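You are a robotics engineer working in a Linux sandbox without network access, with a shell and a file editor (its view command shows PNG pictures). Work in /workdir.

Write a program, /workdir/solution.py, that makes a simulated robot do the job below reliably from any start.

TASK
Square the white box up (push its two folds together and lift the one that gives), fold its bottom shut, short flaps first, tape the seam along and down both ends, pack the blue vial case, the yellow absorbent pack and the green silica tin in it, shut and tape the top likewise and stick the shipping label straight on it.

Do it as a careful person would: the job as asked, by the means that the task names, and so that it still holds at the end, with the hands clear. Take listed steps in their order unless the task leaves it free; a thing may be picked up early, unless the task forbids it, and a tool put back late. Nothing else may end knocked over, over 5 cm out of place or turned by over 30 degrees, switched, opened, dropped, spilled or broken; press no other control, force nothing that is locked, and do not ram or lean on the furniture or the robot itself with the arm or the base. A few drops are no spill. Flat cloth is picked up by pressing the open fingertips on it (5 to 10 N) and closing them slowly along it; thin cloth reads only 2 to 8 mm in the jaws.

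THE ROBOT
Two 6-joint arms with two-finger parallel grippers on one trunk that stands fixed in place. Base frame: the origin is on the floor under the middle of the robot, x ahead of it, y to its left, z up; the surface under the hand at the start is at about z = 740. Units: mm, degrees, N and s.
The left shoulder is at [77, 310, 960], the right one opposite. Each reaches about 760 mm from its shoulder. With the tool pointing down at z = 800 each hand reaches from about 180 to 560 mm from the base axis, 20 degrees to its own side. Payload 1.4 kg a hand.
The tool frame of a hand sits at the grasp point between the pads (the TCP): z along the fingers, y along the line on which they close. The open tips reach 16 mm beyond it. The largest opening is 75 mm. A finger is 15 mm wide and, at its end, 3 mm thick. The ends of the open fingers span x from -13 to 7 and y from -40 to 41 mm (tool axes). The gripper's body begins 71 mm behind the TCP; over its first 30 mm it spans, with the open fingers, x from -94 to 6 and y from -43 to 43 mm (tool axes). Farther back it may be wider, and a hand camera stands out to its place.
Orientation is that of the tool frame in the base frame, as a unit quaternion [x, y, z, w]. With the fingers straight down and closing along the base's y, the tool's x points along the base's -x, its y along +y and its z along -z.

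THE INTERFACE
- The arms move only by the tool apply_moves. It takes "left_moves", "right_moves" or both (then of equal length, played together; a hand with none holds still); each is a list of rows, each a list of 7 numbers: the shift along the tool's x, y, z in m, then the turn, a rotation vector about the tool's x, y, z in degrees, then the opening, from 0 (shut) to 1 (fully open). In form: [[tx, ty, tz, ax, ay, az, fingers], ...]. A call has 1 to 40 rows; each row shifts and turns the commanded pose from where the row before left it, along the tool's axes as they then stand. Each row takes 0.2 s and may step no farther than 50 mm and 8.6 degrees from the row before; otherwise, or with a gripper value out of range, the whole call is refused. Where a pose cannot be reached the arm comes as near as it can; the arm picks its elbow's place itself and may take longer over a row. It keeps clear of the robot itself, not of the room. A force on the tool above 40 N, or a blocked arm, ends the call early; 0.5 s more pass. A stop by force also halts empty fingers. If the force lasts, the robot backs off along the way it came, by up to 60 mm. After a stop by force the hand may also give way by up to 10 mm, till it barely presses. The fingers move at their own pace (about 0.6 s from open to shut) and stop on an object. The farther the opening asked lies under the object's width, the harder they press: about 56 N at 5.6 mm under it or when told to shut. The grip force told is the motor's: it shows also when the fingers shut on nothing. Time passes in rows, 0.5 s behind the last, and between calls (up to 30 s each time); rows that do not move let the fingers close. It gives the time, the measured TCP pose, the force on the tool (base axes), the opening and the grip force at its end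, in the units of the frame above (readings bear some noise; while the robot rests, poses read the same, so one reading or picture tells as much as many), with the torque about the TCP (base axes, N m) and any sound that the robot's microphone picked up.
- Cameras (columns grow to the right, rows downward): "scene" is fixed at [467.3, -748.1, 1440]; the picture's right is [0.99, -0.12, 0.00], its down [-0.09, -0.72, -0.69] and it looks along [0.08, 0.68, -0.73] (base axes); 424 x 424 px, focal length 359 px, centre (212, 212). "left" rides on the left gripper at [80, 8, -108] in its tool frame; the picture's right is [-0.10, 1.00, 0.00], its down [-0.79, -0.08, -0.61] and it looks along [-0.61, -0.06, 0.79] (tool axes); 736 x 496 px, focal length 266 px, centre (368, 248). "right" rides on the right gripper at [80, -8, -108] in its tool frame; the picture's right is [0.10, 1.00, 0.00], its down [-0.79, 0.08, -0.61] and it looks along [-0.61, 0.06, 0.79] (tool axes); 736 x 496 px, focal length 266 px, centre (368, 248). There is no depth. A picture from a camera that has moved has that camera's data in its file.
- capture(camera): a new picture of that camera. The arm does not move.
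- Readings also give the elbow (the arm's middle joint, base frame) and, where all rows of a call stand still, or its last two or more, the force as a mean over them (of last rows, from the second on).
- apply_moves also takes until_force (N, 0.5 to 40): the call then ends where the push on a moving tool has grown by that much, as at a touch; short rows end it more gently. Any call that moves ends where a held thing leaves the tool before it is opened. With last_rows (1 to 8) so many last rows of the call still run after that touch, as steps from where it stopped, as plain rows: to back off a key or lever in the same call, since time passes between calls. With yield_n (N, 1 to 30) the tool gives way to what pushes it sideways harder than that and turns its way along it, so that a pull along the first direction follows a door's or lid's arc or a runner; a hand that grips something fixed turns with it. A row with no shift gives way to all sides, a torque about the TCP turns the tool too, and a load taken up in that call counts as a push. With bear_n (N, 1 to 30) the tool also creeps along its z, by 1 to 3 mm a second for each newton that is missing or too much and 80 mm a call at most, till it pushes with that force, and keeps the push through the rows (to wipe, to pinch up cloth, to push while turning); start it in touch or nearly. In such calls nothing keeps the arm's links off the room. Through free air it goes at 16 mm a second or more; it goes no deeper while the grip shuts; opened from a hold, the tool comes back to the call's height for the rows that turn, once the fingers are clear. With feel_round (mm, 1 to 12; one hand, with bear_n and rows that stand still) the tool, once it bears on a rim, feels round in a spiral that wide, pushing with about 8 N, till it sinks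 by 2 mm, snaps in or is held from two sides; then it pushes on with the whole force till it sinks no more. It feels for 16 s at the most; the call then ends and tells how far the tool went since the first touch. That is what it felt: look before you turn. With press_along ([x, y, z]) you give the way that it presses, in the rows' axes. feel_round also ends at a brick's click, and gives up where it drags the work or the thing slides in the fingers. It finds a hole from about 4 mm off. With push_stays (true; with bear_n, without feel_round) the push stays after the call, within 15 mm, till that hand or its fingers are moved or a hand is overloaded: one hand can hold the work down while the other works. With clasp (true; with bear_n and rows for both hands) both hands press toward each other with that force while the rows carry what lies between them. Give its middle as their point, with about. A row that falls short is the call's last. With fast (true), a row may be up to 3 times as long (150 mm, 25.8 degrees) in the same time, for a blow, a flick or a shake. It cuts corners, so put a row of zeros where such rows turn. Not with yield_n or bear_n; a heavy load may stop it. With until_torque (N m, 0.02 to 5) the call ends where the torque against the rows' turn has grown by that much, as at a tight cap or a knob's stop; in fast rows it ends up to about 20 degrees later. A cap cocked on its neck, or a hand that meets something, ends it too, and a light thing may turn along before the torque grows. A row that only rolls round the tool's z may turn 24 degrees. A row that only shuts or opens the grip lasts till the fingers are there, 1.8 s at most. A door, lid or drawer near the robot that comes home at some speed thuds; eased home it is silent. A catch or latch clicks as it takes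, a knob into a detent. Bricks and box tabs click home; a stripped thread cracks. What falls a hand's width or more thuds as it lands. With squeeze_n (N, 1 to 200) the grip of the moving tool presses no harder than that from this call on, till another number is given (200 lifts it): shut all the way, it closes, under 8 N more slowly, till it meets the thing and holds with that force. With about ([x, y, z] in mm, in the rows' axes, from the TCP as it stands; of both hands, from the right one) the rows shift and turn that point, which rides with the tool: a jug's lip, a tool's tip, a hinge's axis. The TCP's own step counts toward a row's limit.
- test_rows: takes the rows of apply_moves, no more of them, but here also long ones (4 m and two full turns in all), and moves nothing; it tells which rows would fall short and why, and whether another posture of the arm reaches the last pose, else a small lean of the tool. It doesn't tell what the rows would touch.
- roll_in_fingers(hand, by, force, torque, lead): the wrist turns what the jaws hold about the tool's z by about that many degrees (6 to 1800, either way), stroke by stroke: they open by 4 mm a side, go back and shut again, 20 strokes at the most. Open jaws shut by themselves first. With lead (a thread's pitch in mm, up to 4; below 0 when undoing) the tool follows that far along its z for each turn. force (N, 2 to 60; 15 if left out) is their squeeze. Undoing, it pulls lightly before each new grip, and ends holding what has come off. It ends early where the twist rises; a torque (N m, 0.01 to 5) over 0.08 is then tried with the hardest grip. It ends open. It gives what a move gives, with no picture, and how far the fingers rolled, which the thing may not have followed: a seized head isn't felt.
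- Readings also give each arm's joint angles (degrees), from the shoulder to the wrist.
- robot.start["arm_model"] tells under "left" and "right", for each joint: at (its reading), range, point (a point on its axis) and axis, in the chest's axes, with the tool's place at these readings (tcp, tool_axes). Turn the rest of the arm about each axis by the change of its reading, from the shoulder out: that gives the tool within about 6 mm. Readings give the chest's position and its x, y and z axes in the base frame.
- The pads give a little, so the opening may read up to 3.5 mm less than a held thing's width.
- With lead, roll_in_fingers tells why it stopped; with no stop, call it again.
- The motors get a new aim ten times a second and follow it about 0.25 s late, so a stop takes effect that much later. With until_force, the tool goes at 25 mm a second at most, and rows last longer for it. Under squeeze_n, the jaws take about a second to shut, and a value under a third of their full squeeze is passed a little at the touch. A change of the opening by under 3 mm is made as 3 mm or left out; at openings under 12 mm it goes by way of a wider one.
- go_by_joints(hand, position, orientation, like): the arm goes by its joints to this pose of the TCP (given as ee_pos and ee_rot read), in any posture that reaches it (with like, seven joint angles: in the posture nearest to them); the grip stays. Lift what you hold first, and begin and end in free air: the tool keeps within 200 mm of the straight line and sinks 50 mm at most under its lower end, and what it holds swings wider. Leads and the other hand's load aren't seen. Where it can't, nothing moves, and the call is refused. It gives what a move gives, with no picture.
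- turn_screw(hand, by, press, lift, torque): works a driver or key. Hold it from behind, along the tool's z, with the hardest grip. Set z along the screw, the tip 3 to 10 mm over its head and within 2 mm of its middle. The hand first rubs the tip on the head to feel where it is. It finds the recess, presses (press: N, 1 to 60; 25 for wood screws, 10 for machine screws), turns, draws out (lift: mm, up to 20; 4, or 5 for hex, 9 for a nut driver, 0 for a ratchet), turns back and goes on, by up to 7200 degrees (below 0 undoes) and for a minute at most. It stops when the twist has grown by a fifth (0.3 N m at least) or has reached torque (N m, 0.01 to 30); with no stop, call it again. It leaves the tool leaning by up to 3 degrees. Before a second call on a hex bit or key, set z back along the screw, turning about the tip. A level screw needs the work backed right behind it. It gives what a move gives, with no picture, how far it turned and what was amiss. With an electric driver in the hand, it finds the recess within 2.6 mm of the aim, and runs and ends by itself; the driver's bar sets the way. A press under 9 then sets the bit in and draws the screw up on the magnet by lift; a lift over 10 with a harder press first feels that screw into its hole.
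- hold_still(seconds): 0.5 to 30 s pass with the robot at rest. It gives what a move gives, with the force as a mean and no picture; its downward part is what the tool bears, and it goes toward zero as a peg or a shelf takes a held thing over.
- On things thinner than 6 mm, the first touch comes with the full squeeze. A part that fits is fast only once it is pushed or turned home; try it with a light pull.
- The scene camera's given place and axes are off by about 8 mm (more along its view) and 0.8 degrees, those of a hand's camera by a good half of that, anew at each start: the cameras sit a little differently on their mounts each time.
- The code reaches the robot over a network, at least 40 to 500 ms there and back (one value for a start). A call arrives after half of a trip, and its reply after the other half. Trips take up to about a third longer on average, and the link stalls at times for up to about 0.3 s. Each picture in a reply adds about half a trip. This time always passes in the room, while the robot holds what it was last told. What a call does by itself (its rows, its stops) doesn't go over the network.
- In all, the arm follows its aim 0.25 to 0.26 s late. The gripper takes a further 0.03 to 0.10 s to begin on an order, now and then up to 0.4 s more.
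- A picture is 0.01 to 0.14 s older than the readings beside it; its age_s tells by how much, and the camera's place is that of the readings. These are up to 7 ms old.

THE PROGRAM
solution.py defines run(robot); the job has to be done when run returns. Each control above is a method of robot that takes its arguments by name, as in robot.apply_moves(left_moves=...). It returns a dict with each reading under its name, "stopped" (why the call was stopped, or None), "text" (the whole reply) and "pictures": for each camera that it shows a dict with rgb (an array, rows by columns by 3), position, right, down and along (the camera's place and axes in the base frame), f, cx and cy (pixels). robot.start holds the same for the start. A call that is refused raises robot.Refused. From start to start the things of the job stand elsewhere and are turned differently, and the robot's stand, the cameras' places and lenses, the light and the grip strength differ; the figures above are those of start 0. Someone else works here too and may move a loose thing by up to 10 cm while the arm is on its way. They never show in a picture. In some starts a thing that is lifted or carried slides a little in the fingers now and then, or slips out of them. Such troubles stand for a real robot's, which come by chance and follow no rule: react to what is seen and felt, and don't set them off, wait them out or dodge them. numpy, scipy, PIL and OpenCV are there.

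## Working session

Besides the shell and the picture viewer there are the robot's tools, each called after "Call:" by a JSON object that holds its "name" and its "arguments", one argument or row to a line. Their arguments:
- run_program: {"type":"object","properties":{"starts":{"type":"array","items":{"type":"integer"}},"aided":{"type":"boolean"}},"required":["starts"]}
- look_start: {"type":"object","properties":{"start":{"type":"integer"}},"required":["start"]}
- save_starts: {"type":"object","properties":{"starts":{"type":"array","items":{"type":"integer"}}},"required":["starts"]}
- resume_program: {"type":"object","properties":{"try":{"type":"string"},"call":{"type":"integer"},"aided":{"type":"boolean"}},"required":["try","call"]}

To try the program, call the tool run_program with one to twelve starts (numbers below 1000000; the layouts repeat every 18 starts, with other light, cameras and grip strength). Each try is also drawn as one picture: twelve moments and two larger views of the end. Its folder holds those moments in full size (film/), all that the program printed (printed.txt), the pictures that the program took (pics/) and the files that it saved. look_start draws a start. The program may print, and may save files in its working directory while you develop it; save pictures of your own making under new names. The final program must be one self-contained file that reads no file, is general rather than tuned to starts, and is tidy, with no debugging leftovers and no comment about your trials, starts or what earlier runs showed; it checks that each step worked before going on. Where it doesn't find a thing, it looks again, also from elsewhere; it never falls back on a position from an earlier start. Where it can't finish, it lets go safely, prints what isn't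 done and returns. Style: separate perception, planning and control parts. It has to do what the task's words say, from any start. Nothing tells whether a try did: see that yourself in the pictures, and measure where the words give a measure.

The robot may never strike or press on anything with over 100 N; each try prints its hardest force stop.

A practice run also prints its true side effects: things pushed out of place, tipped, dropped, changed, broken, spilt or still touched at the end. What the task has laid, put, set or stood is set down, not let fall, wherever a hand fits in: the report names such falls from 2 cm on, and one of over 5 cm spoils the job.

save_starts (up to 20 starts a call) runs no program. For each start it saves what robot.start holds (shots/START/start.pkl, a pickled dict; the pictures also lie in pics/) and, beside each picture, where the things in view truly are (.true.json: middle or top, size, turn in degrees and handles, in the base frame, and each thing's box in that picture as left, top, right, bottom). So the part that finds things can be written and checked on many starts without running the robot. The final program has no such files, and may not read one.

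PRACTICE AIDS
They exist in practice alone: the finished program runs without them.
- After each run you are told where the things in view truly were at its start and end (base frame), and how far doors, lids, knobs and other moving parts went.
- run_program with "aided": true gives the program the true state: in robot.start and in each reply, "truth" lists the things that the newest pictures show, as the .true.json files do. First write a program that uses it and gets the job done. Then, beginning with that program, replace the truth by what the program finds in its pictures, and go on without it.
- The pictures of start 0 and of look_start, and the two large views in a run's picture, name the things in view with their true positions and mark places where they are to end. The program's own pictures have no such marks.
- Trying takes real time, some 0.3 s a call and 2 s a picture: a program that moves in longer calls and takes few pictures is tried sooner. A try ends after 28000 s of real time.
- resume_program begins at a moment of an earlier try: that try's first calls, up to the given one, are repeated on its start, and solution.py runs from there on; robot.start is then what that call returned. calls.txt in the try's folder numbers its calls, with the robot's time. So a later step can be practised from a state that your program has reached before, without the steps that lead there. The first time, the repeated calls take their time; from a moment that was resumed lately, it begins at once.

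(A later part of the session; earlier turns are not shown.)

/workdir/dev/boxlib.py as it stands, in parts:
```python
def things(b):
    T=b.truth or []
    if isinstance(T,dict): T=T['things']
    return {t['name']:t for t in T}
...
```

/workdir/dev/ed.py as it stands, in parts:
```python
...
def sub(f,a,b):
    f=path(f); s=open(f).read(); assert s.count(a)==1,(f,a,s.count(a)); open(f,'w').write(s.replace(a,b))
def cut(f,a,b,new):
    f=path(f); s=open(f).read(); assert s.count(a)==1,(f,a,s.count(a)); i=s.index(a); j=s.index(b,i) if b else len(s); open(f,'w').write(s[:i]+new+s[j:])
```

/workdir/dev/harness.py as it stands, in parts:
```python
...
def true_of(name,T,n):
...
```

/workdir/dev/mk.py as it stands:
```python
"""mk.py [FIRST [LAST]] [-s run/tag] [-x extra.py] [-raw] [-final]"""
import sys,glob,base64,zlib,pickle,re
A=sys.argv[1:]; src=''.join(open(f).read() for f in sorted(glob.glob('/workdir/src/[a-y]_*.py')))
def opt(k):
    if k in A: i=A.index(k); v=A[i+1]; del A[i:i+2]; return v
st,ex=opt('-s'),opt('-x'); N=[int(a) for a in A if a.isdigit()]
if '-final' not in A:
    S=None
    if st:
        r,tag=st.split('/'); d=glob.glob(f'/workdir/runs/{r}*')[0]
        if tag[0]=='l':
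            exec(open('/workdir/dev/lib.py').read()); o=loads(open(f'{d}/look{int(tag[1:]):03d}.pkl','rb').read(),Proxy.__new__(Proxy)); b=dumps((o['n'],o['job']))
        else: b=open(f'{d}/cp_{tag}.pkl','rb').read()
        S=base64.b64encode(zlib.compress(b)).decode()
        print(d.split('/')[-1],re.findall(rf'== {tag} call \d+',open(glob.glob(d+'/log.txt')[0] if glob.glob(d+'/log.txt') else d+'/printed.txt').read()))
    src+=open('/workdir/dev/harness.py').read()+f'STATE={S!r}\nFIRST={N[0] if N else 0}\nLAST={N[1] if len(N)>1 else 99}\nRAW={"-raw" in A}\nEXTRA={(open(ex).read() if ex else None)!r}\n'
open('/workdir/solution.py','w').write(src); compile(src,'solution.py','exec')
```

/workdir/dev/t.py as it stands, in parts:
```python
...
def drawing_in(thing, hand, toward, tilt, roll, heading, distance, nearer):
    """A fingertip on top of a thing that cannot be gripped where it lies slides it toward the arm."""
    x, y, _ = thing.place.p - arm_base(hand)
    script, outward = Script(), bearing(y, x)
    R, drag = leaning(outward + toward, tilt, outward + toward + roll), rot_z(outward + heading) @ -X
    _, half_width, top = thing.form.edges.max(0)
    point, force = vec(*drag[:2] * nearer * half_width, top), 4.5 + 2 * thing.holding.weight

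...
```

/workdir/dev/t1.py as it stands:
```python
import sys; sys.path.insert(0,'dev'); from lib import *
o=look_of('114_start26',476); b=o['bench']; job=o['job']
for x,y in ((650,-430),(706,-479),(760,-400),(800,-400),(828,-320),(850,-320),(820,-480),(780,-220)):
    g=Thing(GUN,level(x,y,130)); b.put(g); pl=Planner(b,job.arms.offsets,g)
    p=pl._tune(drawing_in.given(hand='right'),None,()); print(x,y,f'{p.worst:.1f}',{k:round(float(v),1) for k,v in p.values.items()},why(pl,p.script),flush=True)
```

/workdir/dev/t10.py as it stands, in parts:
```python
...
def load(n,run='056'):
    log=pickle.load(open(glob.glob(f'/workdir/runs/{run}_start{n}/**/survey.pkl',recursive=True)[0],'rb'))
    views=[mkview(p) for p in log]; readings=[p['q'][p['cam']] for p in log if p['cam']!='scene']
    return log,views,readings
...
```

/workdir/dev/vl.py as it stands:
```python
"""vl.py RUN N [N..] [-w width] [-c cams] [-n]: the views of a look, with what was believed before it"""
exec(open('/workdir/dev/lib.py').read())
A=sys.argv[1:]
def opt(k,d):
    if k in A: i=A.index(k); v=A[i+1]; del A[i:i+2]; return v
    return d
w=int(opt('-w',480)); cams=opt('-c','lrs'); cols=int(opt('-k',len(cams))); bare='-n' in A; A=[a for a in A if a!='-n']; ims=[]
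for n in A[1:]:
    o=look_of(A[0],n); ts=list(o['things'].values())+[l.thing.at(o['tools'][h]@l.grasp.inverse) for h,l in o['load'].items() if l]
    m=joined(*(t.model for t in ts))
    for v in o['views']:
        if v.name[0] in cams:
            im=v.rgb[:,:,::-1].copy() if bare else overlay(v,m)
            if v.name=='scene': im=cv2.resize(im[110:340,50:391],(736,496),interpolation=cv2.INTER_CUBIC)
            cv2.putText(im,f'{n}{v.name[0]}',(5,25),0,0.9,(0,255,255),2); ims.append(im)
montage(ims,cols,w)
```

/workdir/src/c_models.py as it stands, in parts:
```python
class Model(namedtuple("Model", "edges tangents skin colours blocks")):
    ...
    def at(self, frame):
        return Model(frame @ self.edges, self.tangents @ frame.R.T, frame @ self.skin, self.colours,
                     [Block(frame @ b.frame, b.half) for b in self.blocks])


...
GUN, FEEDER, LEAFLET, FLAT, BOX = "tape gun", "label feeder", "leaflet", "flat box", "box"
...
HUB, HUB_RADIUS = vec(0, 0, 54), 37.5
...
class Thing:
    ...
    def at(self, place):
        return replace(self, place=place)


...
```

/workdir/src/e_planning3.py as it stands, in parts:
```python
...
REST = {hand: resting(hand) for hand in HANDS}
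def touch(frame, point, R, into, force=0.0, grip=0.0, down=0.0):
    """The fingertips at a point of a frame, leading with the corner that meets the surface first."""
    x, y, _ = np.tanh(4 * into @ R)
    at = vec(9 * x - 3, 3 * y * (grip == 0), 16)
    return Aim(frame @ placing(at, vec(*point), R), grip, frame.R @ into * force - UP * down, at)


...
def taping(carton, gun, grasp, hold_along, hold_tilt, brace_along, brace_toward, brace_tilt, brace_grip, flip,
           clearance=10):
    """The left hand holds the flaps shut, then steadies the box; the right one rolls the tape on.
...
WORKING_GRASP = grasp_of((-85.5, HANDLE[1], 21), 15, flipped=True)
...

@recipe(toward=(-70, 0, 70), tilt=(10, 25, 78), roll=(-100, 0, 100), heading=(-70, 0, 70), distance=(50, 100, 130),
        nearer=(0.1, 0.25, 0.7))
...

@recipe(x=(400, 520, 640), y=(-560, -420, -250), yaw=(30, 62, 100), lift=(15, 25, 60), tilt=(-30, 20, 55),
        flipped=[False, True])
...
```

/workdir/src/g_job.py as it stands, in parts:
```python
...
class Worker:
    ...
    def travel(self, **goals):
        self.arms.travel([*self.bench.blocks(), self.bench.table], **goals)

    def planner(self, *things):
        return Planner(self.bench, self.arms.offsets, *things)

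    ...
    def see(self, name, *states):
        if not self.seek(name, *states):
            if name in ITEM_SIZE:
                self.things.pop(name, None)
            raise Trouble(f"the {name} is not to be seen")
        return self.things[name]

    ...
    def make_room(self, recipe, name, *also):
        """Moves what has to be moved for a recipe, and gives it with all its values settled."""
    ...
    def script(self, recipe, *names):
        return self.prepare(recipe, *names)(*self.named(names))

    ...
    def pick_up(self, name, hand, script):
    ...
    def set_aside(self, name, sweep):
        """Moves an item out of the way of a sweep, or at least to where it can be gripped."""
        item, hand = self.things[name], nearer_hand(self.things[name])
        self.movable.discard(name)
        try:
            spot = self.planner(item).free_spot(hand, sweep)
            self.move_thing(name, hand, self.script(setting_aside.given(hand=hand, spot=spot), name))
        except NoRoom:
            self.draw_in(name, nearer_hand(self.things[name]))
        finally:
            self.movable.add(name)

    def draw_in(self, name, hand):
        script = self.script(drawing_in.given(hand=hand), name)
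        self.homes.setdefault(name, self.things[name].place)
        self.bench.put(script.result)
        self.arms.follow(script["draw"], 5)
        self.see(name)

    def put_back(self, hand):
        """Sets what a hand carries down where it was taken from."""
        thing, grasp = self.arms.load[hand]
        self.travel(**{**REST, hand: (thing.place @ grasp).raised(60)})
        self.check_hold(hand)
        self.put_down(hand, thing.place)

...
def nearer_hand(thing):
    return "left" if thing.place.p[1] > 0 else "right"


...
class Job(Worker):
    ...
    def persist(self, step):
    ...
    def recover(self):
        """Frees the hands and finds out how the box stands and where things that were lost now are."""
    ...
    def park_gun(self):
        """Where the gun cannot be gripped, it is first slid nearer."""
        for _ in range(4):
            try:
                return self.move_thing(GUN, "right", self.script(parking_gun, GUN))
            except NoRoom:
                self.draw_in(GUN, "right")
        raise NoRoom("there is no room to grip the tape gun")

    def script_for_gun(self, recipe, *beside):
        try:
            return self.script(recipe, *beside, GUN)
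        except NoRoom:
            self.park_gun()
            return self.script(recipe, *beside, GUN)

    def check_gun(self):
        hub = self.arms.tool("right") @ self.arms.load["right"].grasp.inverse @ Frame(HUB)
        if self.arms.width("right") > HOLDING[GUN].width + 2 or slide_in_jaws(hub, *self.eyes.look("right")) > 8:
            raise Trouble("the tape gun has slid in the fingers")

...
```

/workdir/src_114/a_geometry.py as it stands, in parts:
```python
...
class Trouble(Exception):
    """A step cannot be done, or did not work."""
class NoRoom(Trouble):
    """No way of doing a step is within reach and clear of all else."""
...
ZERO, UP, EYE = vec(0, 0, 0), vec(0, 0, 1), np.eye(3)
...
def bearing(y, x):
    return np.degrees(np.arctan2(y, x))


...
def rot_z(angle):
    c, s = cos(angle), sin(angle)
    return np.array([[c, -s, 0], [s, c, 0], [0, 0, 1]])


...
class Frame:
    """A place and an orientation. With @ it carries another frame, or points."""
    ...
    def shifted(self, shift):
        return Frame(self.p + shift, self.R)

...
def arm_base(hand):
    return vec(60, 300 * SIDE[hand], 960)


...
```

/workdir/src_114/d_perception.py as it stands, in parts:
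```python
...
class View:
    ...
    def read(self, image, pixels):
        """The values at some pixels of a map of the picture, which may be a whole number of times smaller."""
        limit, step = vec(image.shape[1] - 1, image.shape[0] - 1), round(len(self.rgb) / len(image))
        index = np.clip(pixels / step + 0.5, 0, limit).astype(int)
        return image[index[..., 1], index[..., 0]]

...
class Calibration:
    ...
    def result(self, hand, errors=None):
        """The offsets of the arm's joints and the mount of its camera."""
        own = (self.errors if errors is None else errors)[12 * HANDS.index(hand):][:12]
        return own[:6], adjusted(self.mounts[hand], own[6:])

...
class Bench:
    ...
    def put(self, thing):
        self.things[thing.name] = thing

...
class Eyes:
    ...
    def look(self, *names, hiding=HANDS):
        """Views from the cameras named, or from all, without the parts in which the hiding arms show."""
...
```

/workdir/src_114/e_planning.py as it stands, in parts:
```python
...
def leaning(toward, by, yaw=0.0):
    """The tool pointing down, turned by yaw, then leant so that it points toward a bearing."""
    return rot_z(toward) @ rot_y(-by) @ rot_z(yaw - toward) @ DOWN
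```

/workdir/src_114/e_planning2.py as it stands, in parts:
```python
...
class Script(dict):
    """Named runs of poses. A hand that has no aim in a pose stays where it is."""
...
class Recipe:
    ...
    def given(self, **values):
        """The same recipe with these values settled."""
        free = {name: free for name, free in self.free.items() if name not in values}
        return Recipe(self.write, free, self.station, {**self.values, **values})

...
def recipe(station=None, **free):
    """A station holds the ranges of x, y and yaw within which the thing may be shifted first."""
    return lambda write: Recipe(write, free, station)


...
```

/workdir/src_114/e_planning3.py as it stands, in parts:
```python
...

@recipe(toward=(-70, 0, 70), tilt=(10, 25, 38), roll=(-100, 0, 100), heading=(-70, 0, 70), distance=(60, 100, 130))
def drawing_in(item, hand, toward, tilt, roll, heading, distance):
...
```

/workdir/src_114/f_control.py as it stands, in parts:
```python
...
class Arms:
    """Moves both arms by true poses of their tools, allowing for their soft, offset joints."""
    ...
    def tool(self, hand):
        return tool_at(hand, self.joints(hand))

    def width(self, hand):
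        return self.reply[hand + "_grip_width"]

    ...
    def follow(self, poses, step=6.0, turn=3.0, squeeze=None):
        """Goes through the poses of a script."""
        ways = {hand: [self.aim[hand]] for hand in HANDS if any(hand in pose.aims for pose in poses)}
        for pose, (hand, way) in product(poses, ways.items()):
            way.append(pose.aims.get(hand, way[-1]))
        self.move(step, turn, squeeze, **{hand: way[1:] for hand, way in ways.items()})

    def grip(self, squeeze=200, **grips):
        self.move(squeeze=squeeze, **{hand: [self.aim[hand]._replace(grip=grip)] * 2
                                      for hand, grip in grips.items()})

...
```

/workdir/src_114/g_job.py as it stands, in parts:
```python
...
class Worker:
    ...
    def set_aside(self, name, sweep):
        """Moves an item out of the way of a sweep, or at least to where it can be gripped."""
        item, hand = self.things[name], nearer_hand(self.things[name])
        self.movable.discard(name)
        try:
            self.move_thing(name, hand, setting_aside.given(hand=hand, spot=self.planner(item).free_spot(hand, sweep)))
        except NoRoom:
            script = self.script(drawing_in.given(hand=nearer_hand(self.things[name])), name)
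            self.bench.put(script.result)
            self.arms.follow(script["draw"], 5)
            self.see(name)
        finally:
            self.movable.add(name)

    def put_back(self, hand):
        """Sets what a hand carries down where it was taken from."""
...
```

Call:
{"name": "resume_program", "arguments": {
  "try": "115_start39",
  "call": 195,
  "aided": true
}}

```text
start 39: the program ran to its end; ended at 398 s after 32 calls; force stops 0; side effects: none; picture: runs/118_start39/film.png
truly, at the start (base frame, mm): white box middle [479.0, 126.0, 742.0], turned -80.0 degrees; blue vial case middle [466.0, 339.0, 759.0], turned 81.0 degrees; white box inside top [435.0, 118.0, 818.0], turned -80.0 degrees; yellow absorbent pack middle [543.0, 507.0, 755.0], turned -157.0 degrees; green silica tin middle [482.0, -202.0, 758.0], turned -80.0 degrees; shipping label middle [663.0, 347.0, 815.0], turned -121.0 degrees; white box back bottom flap middle [418.0, -37.0, 751.0], turned to 0.0 degrees (shut 90.0, open 0.0); white box front bottom flap middle [391.0, 111.0, 742.0], turned to 0.0 degrees (shut 90.0, open 0.0); white box left bottom flap middle [389.0, 146.0, 748.0], turned to 0.0 degrees (shut 90.0, open 0.0); white box back wall middle [505.0, -21.0, 751.0], turned to 178.0 degrees (shut 90.0, open 0.0); white box left wall middle [473.0, 161.0, 748.0], turned to 2.0 degrees (shut 90.0, open 0.0); white box back top flap middle [593.0, -5.0, 751.0], turned to 0.0 degrees (shut 90.0, open 0.0); white box front top flap middle [566.0, 142.0, 742.0], turned to 0.0 degrees (shut 90.0, open 0.0); white box left top flap middle [556.0, 176.0, 748.0], turned to 0.0 degrees (shut 90.0, open 0.0)
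truly, at the end (base frame, mm): white box middle [421.0, -202.0, 866.0], turned -34.0 degrees; blue vial case middle [399.0, 458.0, 759.0], turned 82.0 degrees; white box inside top [464.0, -138.0, 911.0], turned -34.0 degrees; yellow absorbent pack middle [543.0, 507.0, 755.0], turned -157.0 degrees; green silica tin middle [449.0, -424.0, 758.0], turned -79.0 degrees; shipping label middle [663.0, 347.0, 815.0], turned -121.0 degrees; red tape gun middle [862.0, -322.0, 769.0], turned 132.0 degrees; white box right wall middle [559.0, -203.0, 866.0], turned to 87.4 degrees (shut 90.0, open 0.0); white box right top flap middle [558.0, -202.0, 782.0], turned to 1.1 degrees (shut 90.0, open 0.0); white box right bottom flap middle [528.0, -180.0, 917.0], turned to 84.6 degrees (shut 90.0, open 0.0); white box back wall middle [512.0, -78.0, 866.0], turned to 92.6 degrees (shut 90.0, open 0.0); white box back top flap middle [512.0, -78.0, 778.0], turned to -0.6 degrees (shut 90.0, open 0.0); white box left wall middle [374.0, -77.0, 866.0], turned to 87.4 degrees (shut 90.0, open 0.0); white box back bottom flap middle [513.0, -77.0, 955.0], turned to -1.4 degrees (shut 90.0, open 0.0); white box front top flap middle [421.0, -202.0, 778.0], turned to 0.2 degrees (shut 90.0, open 0.0); white box left bottom flap middle [404.0, -100.0, 918.0], turned to 82.8 degrees (shut 90.0, open 0.0)
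truly, parts that move: white box back bottom flap turns from 90 (shut) to 0 (open) degrees: 0 at the start, -1.4 to 0 on the way, -1.4 at the end; white box front bottom flap turns from 90 (shut) to 0 (open) degrees: 0 at the start, -1.4 to 0 on the way, -1.4 at the end; white box left bottom flap turns from 90 (shut) to 0 (open) degrees: 0 at the start, 0 to 82.8 on the way, 82.8 at the end; white box back wall turns from 90 (shut) to 0 (open) degrees: 178 at the start, 92.6 to 178 on the way, 92.6 at the end; white box left wall turns from 90 (shut) to 0 (open) degrees: 2 at the start, 2 to 87.4 on the way, 87.4 at the end; white box back top flap turns from 90 (shut) to 0 (open) degrees: 0 at the start, -0.6 to 0 on the way, -0.6 at the end; white box front top flap turns from 90 (shut) to 0 (open) degrees: 0 at the start, 0 to 0.2 on the way, 0.2 at the end; white box left top flap turns from 90 (shut) to 0 (open) degrees: 0 at the start, 0 to 0.5 on the way, 0.5 at the end
== r195 call 195 t=0
  [205] box (468,-145,145) tip0 lean2 [90,90,0,0] T (466,-140,145) z866 tip180 wall87 lb83 rb85 1s
  [208] pe gun (828,-320,130) T  0s
 drawing_in  w0.1 1s  
  [212] pe gun (827,-319,130) T (828,-306,132) z769 0s
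[ 827.1 -319.3  740. ] [[-0.08, -0.5, 0.86], [-0.61, 0.71, 0.35], [-0.79, -0.5, -0.37]]
aim [ 798.7 -317.   794. ] at [ 799.9 -317.6  799.1] ask [0. 0. 0.] push [ 5.4  0.7 -3.7] F [-3.9, 0.6, 2.2] tilt 69
    (829,-306,132) z769
aim [ 798.7 -317.   794. ] at [ 798.4 -317.   790.1] ask [  0.    0.  -12.5] push [-5.4 -1.3 -9.2] F [-5.1, -0.3, 13.9] tilt 68
    (830,-306,132) z769
aim [ 783.8 -315.9  794. ] at [ 782.9 -319.4  788. ] ask [ -6.2   0.5 -12.5] push [-13.9  -0.2  -7.9] F [3.6, -2.6, 13.4] tilt 68
    (826,-309,132) z772
aim [ 766.3 -314.5  794. ] at [ 760.5 -313.1  783.1] ask [ -6.2   0.5 -12.5] push [ -7.4  -0.6 -10.3] F [-2.1, -0.8, 14.5] tilt 67
    (822,-307,131) z779
aim [ 748.9 -313.1  794. ] at [ 715.8 -306.9  742.4] ask [ -6.2   0.5 -12.5] push [-7.7 -1.   0.1] F [7.6, 1.4, 5.3] tilt 59
    (831,-300,132) z769
aim [ 748.9 -313.1  794. ] at [ 746.8 -312.9  788.3] ask [0. 0. 0.] push [-4.7 -1.1  3.3] F [1.8, -0.1, -2.6] tilt 68
    (831,-300,132) z769
aim [ 748.9 -313.1  839. ] at [ 748.6 -313.   835.9] ask [0. 0. 0.] push [-4.8 -1.   2.6] F [0.1, -0.2, -1.4] tilt 68
    (831,-300,132) z769
== 99 call 227 t=398
END cpu 4
```

```bash
cd /workdir && cat > dev/x1.py <<'EOF'
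job=JOB
for vals in (dict(nearer=-0.1,distance=50),dict(nearer=-0.33,distance=50)):
    sc=job.script(drawing_in.given(hand='right',**vals),GUN)
    print(job.things[GUN].place.p, sc["draw"][0].aims["right"].tool.R.round(2).tolist())
    for pose in sc['draw']:
        job.arms.follow([pose],5); a=pose.aims['right']; t=job.arms.tool('right')
        job.eyes.look('right')
        print('aim',a.tool@a.at,'at',t@a.at,'ask',a.push,'F',job.arms.reply['right_force'],'tilt',round(float(np.degrees(np.arccos(-t.R[2,2])))),true_of(GUN,R_.truth,R_.n))
    job.see(GUN)
EOF
python dev/mk.py 99 99 -s 114_start39/4 -x dev/x1.py
```

```text
114_start39 ['== 4 call 149']
```

Call:
{"name": "resume_program", "arguments": {
  "try": "114_start39",
  "call": 149,
  "aided": true
}}

```text
start 39: the program ran to its end; ended at 304 s after 11 calls; force stops 1, the hardest at 40 N; side effects: parcel gun is still touched; picture: runs/119_start39/film.png
truly, at the start (base frame, mm): white box middle [479.0, 126.0, 742.0], turned -80.0 degrees; blue vial case middle [466.0, 339.0, 759.0], turned 81.0 degrees; white box inside top [435.0, 118.0, 818.0], turned -80.0 degrees; yellow absorbent pack middle [543.0, 507.0, 755.0], turned -157.0 degrees; green silica tin middle [482.0, -202.0, 758.0], turned -80.0 degrees; shipping label middle [663.0, 347.0, 815.0], turned -121.0 degrees; white box back bottom flap middle [418.0, -37.0, 751.0], turned to 0.0 degrees (shut 90.0, open 0.0); white box front bottom flap middle [391.0, 111.0, 742.0], turned to 0.0 degrees (shut 90.0, open 0.0); white box left bottom flap middle [389.0, 146.0, 748.0], turned to 0.0 degrees (shut 90.0, open 0.0); white box back wall middle [505.0, -21.0, 751.0], turned to 178.0 degrees (shut 90.0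, open 0.0); white box left wall middle [473.0, 161.0, 748.0], turned to 2.0 degrees (shut 90.0, open 0.0); white box back top flap middle [593.0, -5.0, 751.0], turned to 0.0 degrees (shut 90.0, open 0.0); white box front top flap middle [566.0, 142.0, 742.0], turned to 0.0 degrees (shut 90.0, open 0.0); white box left top flap middle [556.0, 176.0, 748.0], turned to 0.0 degrees (shut 90.0, open 0.0)
truly, at the end (base frame, mm): white box middle [356.0, 6.0, 862.0], turned -86.0 degrees; blue vial case middle [399.0, 458.0, 759.0], turned 82.0 degrees; yellow absorbent pack middle [543.0, 507.0, 755.0], turned -157.0 degrees; green silica tin middle [449.0, -424.0, 758.0], turned -79.0 degrees; shipping label middle [663.0, 347.0, 815.0], turned -121.0 degrees; red tape gun middle [702.0, -300.0, 769.0], turned 22.0 degrees; white box left bottom flap middle [425.0, 82.0, 915.0], turned to 83.2 degrees (shut 90.0, open 0.0); white box left wall middle [425.0, 120.0, 864.0], turned to 87.4 degrees (shut 90.0, open 0.0); white box front bottom flap middle [353.0, 6.0, 951.0], turned to -1.5 degrees (shut 90.0, open 0.0); white box left top flap middle [428.0, 120.0, 779.0], turned to 0.5 degrees (shut 90.0, open 0.0); white box back bottom flap middle [508.0, 10.0, 955.0], turned to -1.5 degrees (shut 90.0, open 0.0); white box front top flap middle [359.0, 6.0, 773.0], turned to -0.2 degrees (shut 90.0, open 0.0); white box back wall middle [510.0, 10.0, 867.0], turned to 92.6 degrees (shut 90.0, open 0.0); white box right bottom flap middle [438.0, -65.0, 915.0], turned to 84.7 degrees (shut 90.0, open 0.0); white box right top flap middle [443.0, -103.0, 780.0], turned to 0.6 degrees (shut 90.0, open 0.0); white box right wall middle [441.0, -103.0, 865.0], turned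 to 87.4 degrees (shut 90.0, open 0.0)
truly, parts that move: white box back bottom flap turns from 90 (shut) to 0 (open) degrees: 0 at the start, -1.5 to 0 on the way, -1.5 at the end; white box front bottom flap turns from 90 (shut) to 0 (open) degrees: 0 at the start, -1.5 to 0 on the way, -1.5 at the end; white box left bottom flap turns from 90 (shut) to 0 (open) degrees: 0 at the start, 0 to 83.2 on the way, 83.2 at the end; white box back wall turns from 90 (shut) to 0 (open) degrees: 178 at the start, 92.6 to 178 on the way, 92.6 at the end; white box left wall turns from 90 (shut) to 0 (open) degrees: 2 at the start, 2 to 87.4 on the way, 87.4 at the end; white box back top flap turns from 90 (shut) to 0 (open) degrees: 0 at the start, 0 to 1.1 on the way, 1.1 at the end; white box front top flap turns from 90 (shut) to 0 (open) degrees: 0 at the start, -0.2 to 0 on the way, -0.2 at the end; white box left top flap turns from 90 (shut) to 0 (open) degrees: 0 at the start, 0 to 0.5 on the way, 0.5 at the end
 drawing_in  w0.0 0s  
  [153] pe gun (732,-290,21) T (735,-280,22) z769 0s
[ 732.4 -289.6  740. ] [[-0.63, -0.22, 0.74], [-0.28, 0.96, 0.05], [-0.72, -0.18, -0.67]]
aim [ 734.1 -284.5  794. ] at [ 740.2 -281.1  800.9] ask [0. 0. 0.] F [-7.8, -0.4, 3.7] tilt 50 (735,-280,22) z769
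aim [ 734.1 -284.5  794. ] at [ 738.7 -281.3  795.5] ask [  0.    0.  -12.5] F [-0.3, 0.9, 14.2] tilt 49 (735,-280,22) z769
  [159] heard None stopped stopped in row 4 (right hand): the force on the tool passed its limit at 40 N (the readings are from after the stop); the commanded pose is now the measured one
ERR Trouble('a move was stopped: stopped in row 4 (right hand): the force on the tool passed its limit at 40 N (the readings are from after the stop); the commanded pose is now the measured one') ['<module>:6', 'follow:2192', 'mov
== err call 160 t=304
```

```bash
cd /workdir && cat runs/119_start39/moves.txt | cut -c1-200; tail -3 runs/119_start39/calls.txt | cut -c1-400; python dev/vl.py 119_start39 153 156 158 -w 640 -c r -n; grep -n "JOINT_STIFFNESS =" src/*.py; grep -l "draw_in\|set_aside 3[0-9]r\|set_aside 4[0-9]r" runs/*/moves.txt | head; grep -l " drawing_in" runs/*/log.txt | tr '\n' ' '
```

```text
150 prepare 16r | r at [737 -285 844] off [-1.9 4.4 -1.4] 1d ask [0 0 0] push [-1 -1 0] F [-7 0 0] w 0.0 | l at [319 222 984] off [-2.9 0.5 -1. ] 0d ask [0 0 0] push [1 0 -1] F [1 1 1] w 74.9
154 prepare 1r | r at [738 -285 844] off [-2.4 3. -1.4] 1d ask [0 0 0] push [-1 -1 0] F [-6 0 0] w 0.0 | l at [319 222 984] off [-2.9 0.5 -1. ] 0d ask [0 0 0] push [1 0 -1] F [2 0 0] w 74.9
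155 <module> 10r | r at [734 -284 794] off [6.1 3.4 6.9] 2d ask [0 0 0] push [-1 -1 -1] F [-8 0 4] w 0.0
157 <module> 5r | r at [734 -284 794] off [4.6 3.2 1.5] 2d ask [0 0 -12] push [-5 0 -9] F [0 1 14] w 0.0
160 <module> 4r | r at [729 -299 794] off [11.2 -6.1 6.5] 4d ask [-2 -6 -12] push [1 0 -1] F [5 -1 3] w 0.0
158 301.9 s capture
159 303.3 s apply_moves
160 304.0 s go_by_joints
src/a_geometry.py:153:JOINT_STIFFNESS = vec(320, 320, 320, 15, 14.5, 11)          # N m per radian
runs/094_start9/moves.txt
runs/116_start39/moves.txt
runs/094_start9/log.txt runs/115_start39/log.txt runs/116_start39/log.txt runs/117_start39/log.txt runs/118_start39/log.txt runs/119_start39/log.txt 
```

View /workdir/v/a.png

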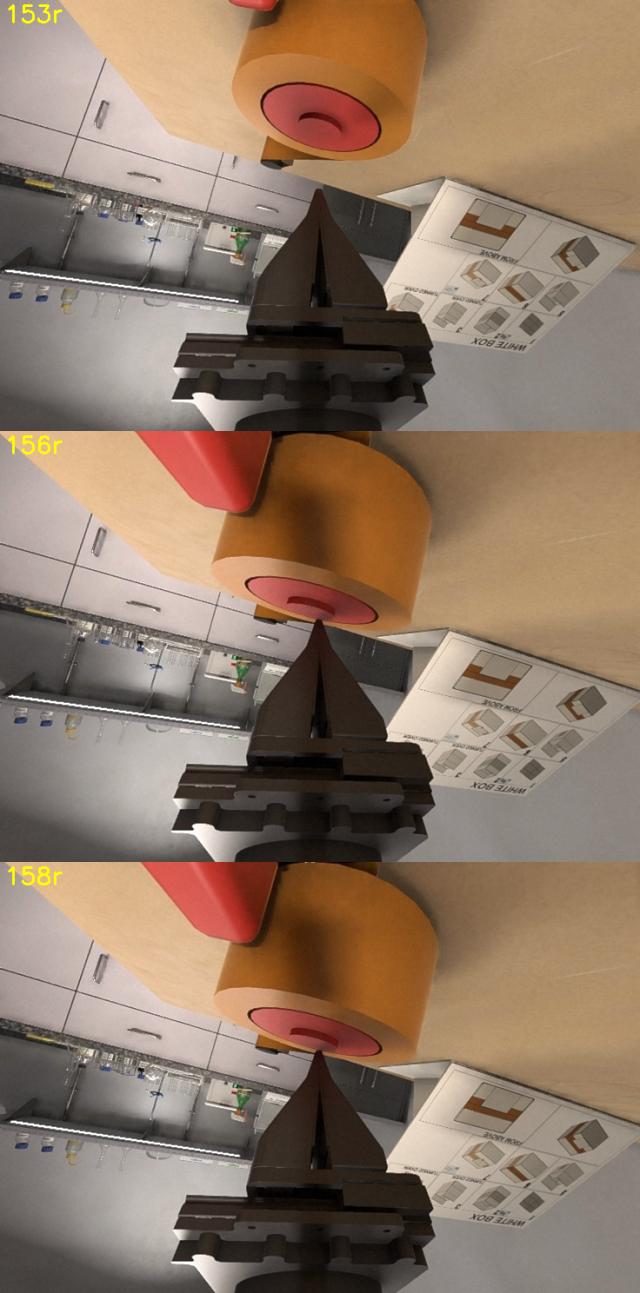

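```bash
cd /workdir && export OMP_NUM_THREADS=1 && cat > dev/t.py <<'EOF'
from ed import *
old=open('/workdir/src_114/e_planning3.py').read()
i=old.index('@recipe(toward=(-70, 0, 70), tilt=(10, 25, 38)'); j=old.index('@recipe(x=(400, 520, 640)')
cut('e_planning3.py','''@recipe(toward=(-70, 0, 70), tilt=(10, 25, 78)''','''@recipe(x=(400, 520, 640)''',old[i:j]+'''@recipe(toward=(-50, 0, 50), tilt=(10, 30, 70), heading=(-60, 0, 60), distance=(50, 120, 160))
def hauling_gun(gun, toward, tilt, heading, distance):
    """The fingertips pinch the boss on the hub of a gun whose handle is out of reach, and slide it toward the arm."""
    x, y, _ = gun.place.p - arm_base("right")
    script, outward = Script(), bearing(y, x)
    R, drag = leaning(outward + toward, tilt, outward + toward), rot_z(outward + heading) @ -X

    def add(name, share, height, force, grip, **other):
        script.result = gun.at(gun.place.shifted(drag * distance * share))
        aim = touch(Frame(), script.result.place @ HUB + UP * height, R, -UP, force, 0.7)
        script.add(name, script.result.model, right=aim._replace(grip=grip), **other)

    add("ready", 0, 45, 0, 0.7, left=REST["left"])
    for force in (0, 4):
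        add("take", 0, 0, force, 0.7)
    for share in (0, 0.3, 0.65, 1):
        add("haul", share, 0, -2, 0.0)
    for height in (0, 0, 0, 45):
        add("leave", 1, height, 0, 0.7)
    return script


''')
cut('g_job.py','''            self.draw_in(name, nearer_hand(self.things[name]))''','''    def put_back(self''','''            script = self.script(drawing_in.given(hand=nearer_hand(self.things[name])), name)
            self.bench.put(script.result)
            self.arms.follow(script["draw"], 5)
            self.see(name)
        finally:
            self.movable.add(name)

''')
sub('g_job.py','''                self.draw_in(GUN, "right")
        raise NoRoom("there is no room to grip the tape gun")
''','''                self.haul_gun()
        raise NoRoom("there is no room to grip the tape gun")

    def haul_gun(self):
        script = self.script(hauling_gun, GUN)
        self.homes.setdefault(GUN, self.things[GUN].place)
        self.arms.follow(script["take"], 5)
        self.arms.grip(30, right=0.0)
        if self.arms.width("right") < 15:
            raise Trouble("the fingers have missed the boss of the tape gun")
        self.arms.follow(script["haul"], 5)
        self.bench.put(script.result)
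        self.arms.follow(script["leave"], 8)
        self.see(GUN)
''')
EOF
PYTHONPATH=dev python dev/t.py && sed -i "s/drawing_in.given(hand='right')/hauling_gun/; s/(828,-320),(850,-320)/(790,-320),(828,-320)/" dev/t1.py && python dev/t1.py && cat > dev/x1.py <<'EOF'
job=JOB
job.haul_gun()
job.park_gun(); job.make_room(taping.given(grasp=WORKING_GRASP), BOX, GUN)
def take():
    job.pick_up(GUN,'right',job.script_for_gun(taking_gun)); job.check_gun()
play0=Arms._play
ATTEMPTS=2
for frac in (0.3,0.45,0.58,0.7,0.85):
    job.persist(take)
    gun, grasp = job.arms.load["right"]
    plan = job.planner(job.box, gun).plan(taping.given(grasp=grasp))
    def cutplay(s,tracks,options):
        if 'right' in tracks:
            k=int(len(tracks['right'])*frac); tracks={h:t[:k] for h,t in tracks.items()}
        return play0(s,tracks,options)
    Arms._play=cutplay
    job.travel(**plan.script["ready"][0].aims)
    Arms._play=play0
    print('DROP',frac,job.arms.tool('right').p)
    job.arms.grip(right=1.0); job.arms.load['right']=None
    job.recover()
job.persist(take); job.put_back('right')
EOF
python dev/mk.py 99 99 -s 114_start39/4 -x dev/x1.py
```

```text
650 -430 0.9 {'toward': 2.9, 'tilt': 32.5, 'heading': 54.1, 'distance': 119.1} 
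706 -479 0.4 {'toward': -0.1, 'tilt': 47.3, 'heading': 0.6, 'distance': 109.9} 
760 -400 0.4 {'toward': -1.3, 'tilt': 56.8, 'heading': 0.6, 'distance': 109.9} 
800 -400 3.1 {'toward': -0.2, 'tilt': 68.6, 'heading': 7.9, 'distance': 50.0} marg1@take1=3
790 -320 0.0 {'toward': -0.3, 'tilt': 64.0, 'heading': 9.7, 'distance': 67.0} 
828 -320 17.7 {'toward': 1.2, 'tilt': 70.0, 'heading': 53.9, 'distance': 87.4} marg1@take1=18 tab1@haul4=4 xtures/0@take1=7
820 -480 27.4 {'toward': 0.5, 'tilt': 70.0, 'heading': -0.1, 'distance': 99.5} marg1@take1=27 tab1@haul5=4 xtures/0@take1=11
780 -220 0.1 {'toward': 12.1, 'tilt': 63.4, 'heading': 39.9, 'distance': 109.5} 
114_start39 ['== 4 call 149']
```

Call:
{"name": "resume_program", "arguments": {
  "try": "114_start39",
  "call": 149,
  "aided": true
}}

```text
start 39: the program ran to its end; ended at 412 s after 87 calls; force stops 0; side effects: none; picture: runs/120_start39/film.png
truly, at the start (base frame, mm): white box middle [479.0, 126.0, 742.0], turned -80.0 degrees; blue vial case middle [466.0, 339.0, 759.0], turned 81.0 degrees; white box inside top [435.0, 118.0, 818.0], turned -80.0 degrees; yellow absorbent pack middle [543.0, 507.0, 755.0], turned -157.0 degrees; green silica tin middle [482.0, -202.0, 758.0], turned -80.0 degrees; shipping label middle [663.0, 347.0, 815.0], turned -121.0 degrees; white box back bottom flap middle [418.0, -37.0, 751.0], turned to 0.0 degrees (shut 90.0, open 0.0); white box front bottom flap middle [391.0, 111.0, 742.0], turned to 0.0 degrees (shut 90.0, open 0.0); white box left bottom flap middle [389.0, 146.0, 748.0], turned to 0.0 degrees (shut 90.0, open 0.0); white box back wall middle [505.0, -21.0, 751.0], turned to 178.0 degrees (shut 90.0, open 0.0); white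 box left wall middle [473.0, 161.0, 748.0], turned to 2.0 degrees (shut 90.0, open 0.0); white box back top flap middle [593.0, -5.0, 751.0], turned to 0.0 degrees (shut 90.0, open 0.0); white box front top flap middle [566.0, 142.0, 742.0], turned to 0.0 degrees (shut 90.0, open 0.0); white box left top flap middle [556.0, 176.0, 748.0], turned to 0.0 degrees (shut 90.0, open 0.0)
truly, at the end (base frame, mm): white box middle [445.0, -219.0, 866.0], turned -38.0 degrees; blue vial case middle [399.0, 458.0, 759.0], turned 82.0 degrees; white box inside top [492.0, -158.0, 911.0], turned -38.0 degrees; yellow absorbent pack middle [543.0, 507.0, 755.0], turned -157.0 degrees; green silica tin middle [449.0, -424.0, 758.0], turned -79.0 degrees; shipping label middle [663.0, 347.0, 815.0], turned -121.0 degrees; white box front bottom flap middle [444.0, -220.0, 955.0], turned to -1.4 degrees (shut 90.0, open 0.0); white box right bottom flap middle [554.0, -204.0, 917.0], turned to 84.7 degrees (shut 90.0, open 0.0); white box front top flap middle [445.0, -219.0, 778.0], turned to 0.4 degrees (shut 90.0, open 0.0); white box right wall middle [583.0, -229.0, 866.0], turned to 87.4 degrees (shut 90.0, open 0.0); white box left bottom flap middle [435.0, -116.0, 918.0], turned to 83.1 degrees (shut 90.0, open 0.0); white box right top flap middle [583.0, -229.0, 782.0], turned to -0.5 degrees (shut 90.0, open 0.0); white box left wall middle [406.0, -91.0, 866.0], turned to 87.4 degrees (shut 90.0, open 0.0); white box back bottom flap middle [545.0, -101.0, 955.0], turned to -1.4 degrees (shut 90.0, open 0.0); white box back wall middle [544.0, -102.0, 866.0], turned to 92.6 degrees (shut 90.0, open 0.0); white box left top flap middle [406.0, -92.0, 782.0], turned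 to 0.5 degrees (shut 90.0, open 0.0)
truly, parts that move: white box back bottom flap turns from 90 (shut) to 0 (open) degrees: 0 at the start, -1.5 to 0 on the way, -1.4 at the end; white box front bottom flap turns from 90 (shut) to 0 (open) degrees: 0 at the start, -1.5 to 0 on the way, -1.4 at the end; white box left bottom flap turns from 90 (shut) to 0 (open) degrees: 0 at the start, 0 to 83.2 on the way, 83.1 at the end; white box back wall turns from 90 (shut) to 0 (open) degrees: 178 at the start, 92.6 to 178 on the way, 92.6 at the end; white box left wall turns from 90 (shut) to 0 (open) degrees: 2 at the start, 2 to 87.4 on the way, 87.4 at the end; white box back top flap turns from 90 (shut) to 0 (open) degrees: 0 at the start, -0.6 to 1.6 on the way, -0.6 at the end; white box front top flap turns from 90 (shut) to 0 (open) degrees: 0 at the start, -0.2 to 0.4 on the way, 0.4 at the end; white box left top flap turns from 90 (shut) to 0 (open) degrees: 0 at the start, 0 to 0.5 on the way, 0.5 at the end
 hauling_gun  w0.0 0s  
  [153] pe gun (732,-289,21) T (735,-280,22) z769 0s
  [161] pe gun (624,-280,21) T (627,-273,22) z769 1s
 parking_gun  w0.2 0s  
  [165] pe gun (626,-280,21) T (627,-273,22) z769 0s
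  [169] pe gun (625,-279,21) T (627,-273,22) z769 0s
  [181] pe gun (538,-388,66) T (544,-381,67) z769 0s
 taping ->(494,-172,137) w3.2 4s  held@finish18=3
 shifting  w0.6 2s  
  [185] box (436,5,92) tip0 lean1 [90,90,0,0] T (433,8,93) z864 tip178 wall87 lb83 rb85 1s
  [192] box (497,-167,141) tip0 lean2 [90,90,0,0] T (496,-162,141) z866 tip180 wall87 lb83 rb85 1s
 taping  w1.0 1s  
 taking_gun  w0.0 0s  
  [197] pe gun (539,-389,66) T (544,-381,67) z769 0s
  [201] pe gun (539,-389,66) T (544,-381,67) z769 0s
  [205] slide_in_jaws 1.366361950338398
 taping  w1.0 1s  
DROP 0.3 [ 625.6 -427.2 1025.9]
== r207 call 207 t=381
  [217] box (495,-166,142) tip0 lean2 [90,90,0,0] T (494,-160,141) z866 tip180 wall87 lb83 rb85 1s
  [220] pe gun NOT FOUND, guess  T  0s
  [224] pe gun NOT FOUND, guess  T  1s
  [228] pe gun NOT FOUND, guess  T  1s
  [232] pe gun NOT FOUND, guess  T  1s
  [236] pe gun NOT FOUND, guess  T  1s
ERR Trouble('the tape gun is not to be seen') ['<module>:21', 'rec2:3019', 'recover:2578', 'see:2391']
== err call 236 t=411
```

```bash
cd /workdir && grep -n heard runs/120_start39/log.txt | head; tail -12 runs/120_start39/moves.txt | cut -c1-150; python dev/vl.py 120_start39 217 220 -w 480 -c rs -n
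```

```text
204 pick_up 6r | r at [531 -474 807] off [0.4 2.4 -5.4] 1d ask [0 0 0] push [-2 -2 10] F [4 -2 -5] w 21.8
206 <module> 8r | r at [635 -423 1020] off [0.9 -1.2 -4.9] 1d ask [0 0 0] push [-3 0 7] F [8 -3 -2] w 21.8 | l at [376 165 1024] off [-0.7 -0.1 -1.1] 
207 <module> 2r | r at [635 -423 1020] off [2.5 4.3 3.1] 2d ask [0 0 0] push [-4 -1 4] F [5 -3 2] w 74.5
210 withdraw 2r | l at [375 164 1023] off [0.1 -0. -0.6] 0d ask [0 0 0] push [0 0 1] F [-2 1 -2] w 74.9
211 withdraw 10r | l at [334 188 1088] off [1.2 0. -0.1] 0d ask [0 0 0] push [0 0 1] F [0 0 -1] w 74.9
212 withdraw 2r | r at [637 -419 1023] off [-0.3 -0.7 -0.9] 0d ask [0 0 0] push [0 0 0] F [2 -1 0] w 74.5
213 withdraw 11r | r at [582 -437 1078] off [1.1 -2. -2. ] 0d ask [0 0 0] push [-1 0 1] F [-3 3 -3] w 74.5
214 let_go 14r | l at [319 222 984] off [-0.8 -1.2 -0.9] 0d ask [0 0 0] push [-1 0 2] F [2 0 1] w 74.9 | r at [319 -222 984] off [-1.5 -0.9 0.1] 1d as
221 lookouts 1r | l at [319 222 984] off [-0.8 -1.2 -0.9] 0d ask [0 0 0] push [-1 0 2] F [0 0 0] w 74.9 | r at [319 -222 984] off [-1.9 -0.9 -0.1] 1d 
225 lookouts 10r | l at [249 71 1025] off [-0.5 0.2 -0. ] 0d ask [0 0 0] push [1 -3 -1] F [0 0 0] w 74.9 | r at [249 -71 1025] off [2. -0.9 -1.3] 1d a
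229 lookouts 27r | l at [303 233 1000] off [0.9 -1.2 0.7] 1d ask [0 0 0] push [-2 0 1] F [1 -2 1] w 74.9 | r at [303 -233 1000] off [-0.1 0.9 -1. ] 1d
233 lookouts 14r | l at [400 385 958] off [1.3 0. 2.1] 1d ask [0 0 0] push [1 0 -4] F [-4 -1 -2] w 74.9 | r at [400 -385 958] off [-0.3 -0.9 1.1] 0d a
```

View /workdir/v/a.png

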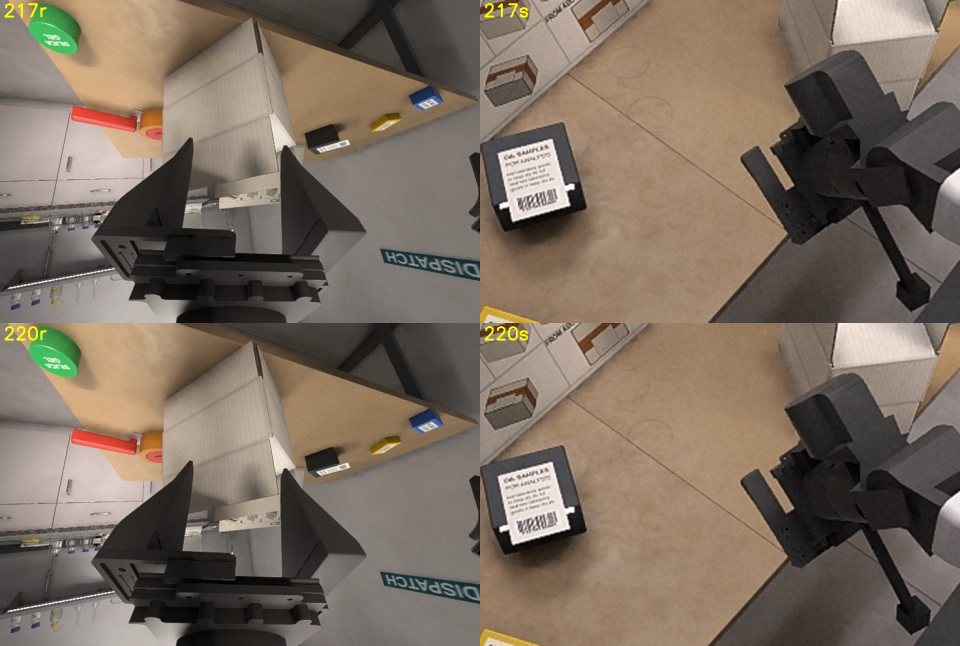

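```bash
cd /workdir && python dev/mk.py 10 13 -s 114_start26/r476
```

```text
114_start26 ['== r476 call 476']
```

Call:
{"name": "resume_program", "arguments": {
  "try": "114_start26",
  "call": 476,
  "aided": true
}}

```text
start 26: the program ran to its end; ended at 1411 s after 160 calls; force stops 0; side effects: none; picture: runs/121_start26/film.png
truly, at the start (base frame, mm): blue vial case middle [363.0, 235.0, 759.0], turned -110.0 degrees; white box inside top [422.0, 5.0, 818.0], turned -112.0 degrees; yellow absorbent pack middle [465.0, 426.0, 755.0], turned -24.0 degrees; green silica tin middle [313.0, -290.0, 758.0], turned -86.0 degrees; shipping label middle [485.0, 254.0, 815.0], turned -72.0 degrees; white box back bottom flap middle [325.0, -118.0, 751.0], turned to 0.0 degrees (shut 90.0, open 0.0); white box right bottom flap middle [316.0, -152.0, 744.0], turned to -0.0 degrees (shut 90.0, open 0.0); white box front bottom flap middle [381.0, 22.0, 742.0], turned to 0.0 degrees (shut 90.0, open 0.0); label feeder middle [510.0, 262.0, 777.0], turned -72.0 degrees; white box left bottom flap middle [398.0, 53.0, 748.0], turned to 0.0 degrees (shut 90.0, open 0.0); white box back wall middle [408.0, -151.0, 751.0], turned to 178.0 degrees (shut 90.0, open 0.0); white box right wall middle [395.0, -183.0, 744.0], turned to 2.0 degrees (shut 90.0, open 0.0); white box left wall middle [477.0, 21.0, 748.0], turned to 2.0 degrees (shut 90.0, open 0.0); white box back top flap middle [490.0, -184.0, 751.0], turned to 0.0 degrees (shut 90.0, open 0.0); white box right top flap middle [474.0, -215.0, 744.0], turned to -0.0 degrees (shut 90.0, open 0.0); white box front top flap middle [546.0, -44.0, 742.0], turned to 0.0 degrees (shut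 90.0, open 0.0)
truly, at the end (base frame, mm): white box middle [536.0, -137.0, 792.0], turned -46.0 degrees; shipping label middle [461.0, -214.0, 845.0], turned -136.0 degrees; white box back top flap middle [454.0, -218.0, 843.0], turned to 90.3 degrees (shut 90.0, open 0.0); white box left top flap middle [430.0, -137.0, 839.0], turned to 90.0 degrees (shut 90.0, open 0.0); white box back wall middle [426.0, -244.0, 792.0], turned to 90.6 degrees (shut 90.0, open 0.0); white box left wall middle [404.0, -110.0, 792.0], turned to 89.4 degrees (shut 90.0, open 0.0); white box front top flap middle [509.0, -163.0, 843.0], turned to 90.3 degrees (shut 90.0, open 0.0); white box right top flap middle [532.0, -244.0, 839.0], turned to 90.0 degrees (shut 90.0, open 0.0); white box back bottom flap middle [454.0, -218.0, 742.0], turned to 90.0 degrees (shut 90.0, open 0.0); label feeder middle [510.0, 262.0, 777.0], turned -72.0 degrees; white box right wall middle [558.0, -271.0, 792.0], turned to 89.4 degrees (shut 90.0, open 0.0); red tape gun middle [555.0, -411.0, 769.0], turned -7.0 degrees
truly, parts that move: white box back bottom flap turns from 90 (shut) to 0 (open) degrees: 0 at the start, -0.8 to 90.3 on the way, 90 at the end; white box right bottom flap turns from 90 (shut) to 0 (open) degrees: -0 at the start, -0.1 to 136.1 on the way, 89.7 at the end; white box front bottom flap turns from 90 (shut) to 0 (open) degrees: 0 at the start, -1.1 to 90.3 on the way, 90 at the end; white box left bottom flap turns from 90 (shut) to 0 (open) degrees: 0 at the start, -1.5 to 151.3 on the way, 89.7 at the end; white box back wall turns from 90 (shut) to 0 (open) degrees: 178 at the start, 66.7 to 178 on the way, 90.6 at the end; white box right wall turns from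 90 (shut) to 0 (open) degrees: 2 at the start, 2 to 113.3 on the way, 89.4 at the end; white box left wall turns from 90 (shut) to 0 (open) degrees: 2 at the start, 2 to 113.3 on the way, 89.4 at the end; white box back top flap turns from 90 (shut) to 0 (open) degrees: 0 at the start, -0.4 to 90.3 on the way, 90.3 at the end
[476]  FAIL taking_gun (706,-479,72) marg1@ready0=181 xtures/0@take2=54
[476]  FAIL parking_gun (706,-479,72) marg1@ready0=157 xtures/0@ready0=41 box/2@carry7=11
[480] A try failed, as the right hand cannot reach its goal.
[490]  FAIL taking_gun (706,-478,72) marg1@ready0=181 xtures/0@lift4=54
[490]  FAIL parking_gun (706,-478,72) marg1@ready0=157 xtures/0@take2=44
[502]  FAIL parking_gun (609,-456,73) marg1@ready0=67 xtures/0@take2=13
[636] END cpu 35
```

```bash
cd /workdir && python dev/mk.py
```

```text
(no output)
```

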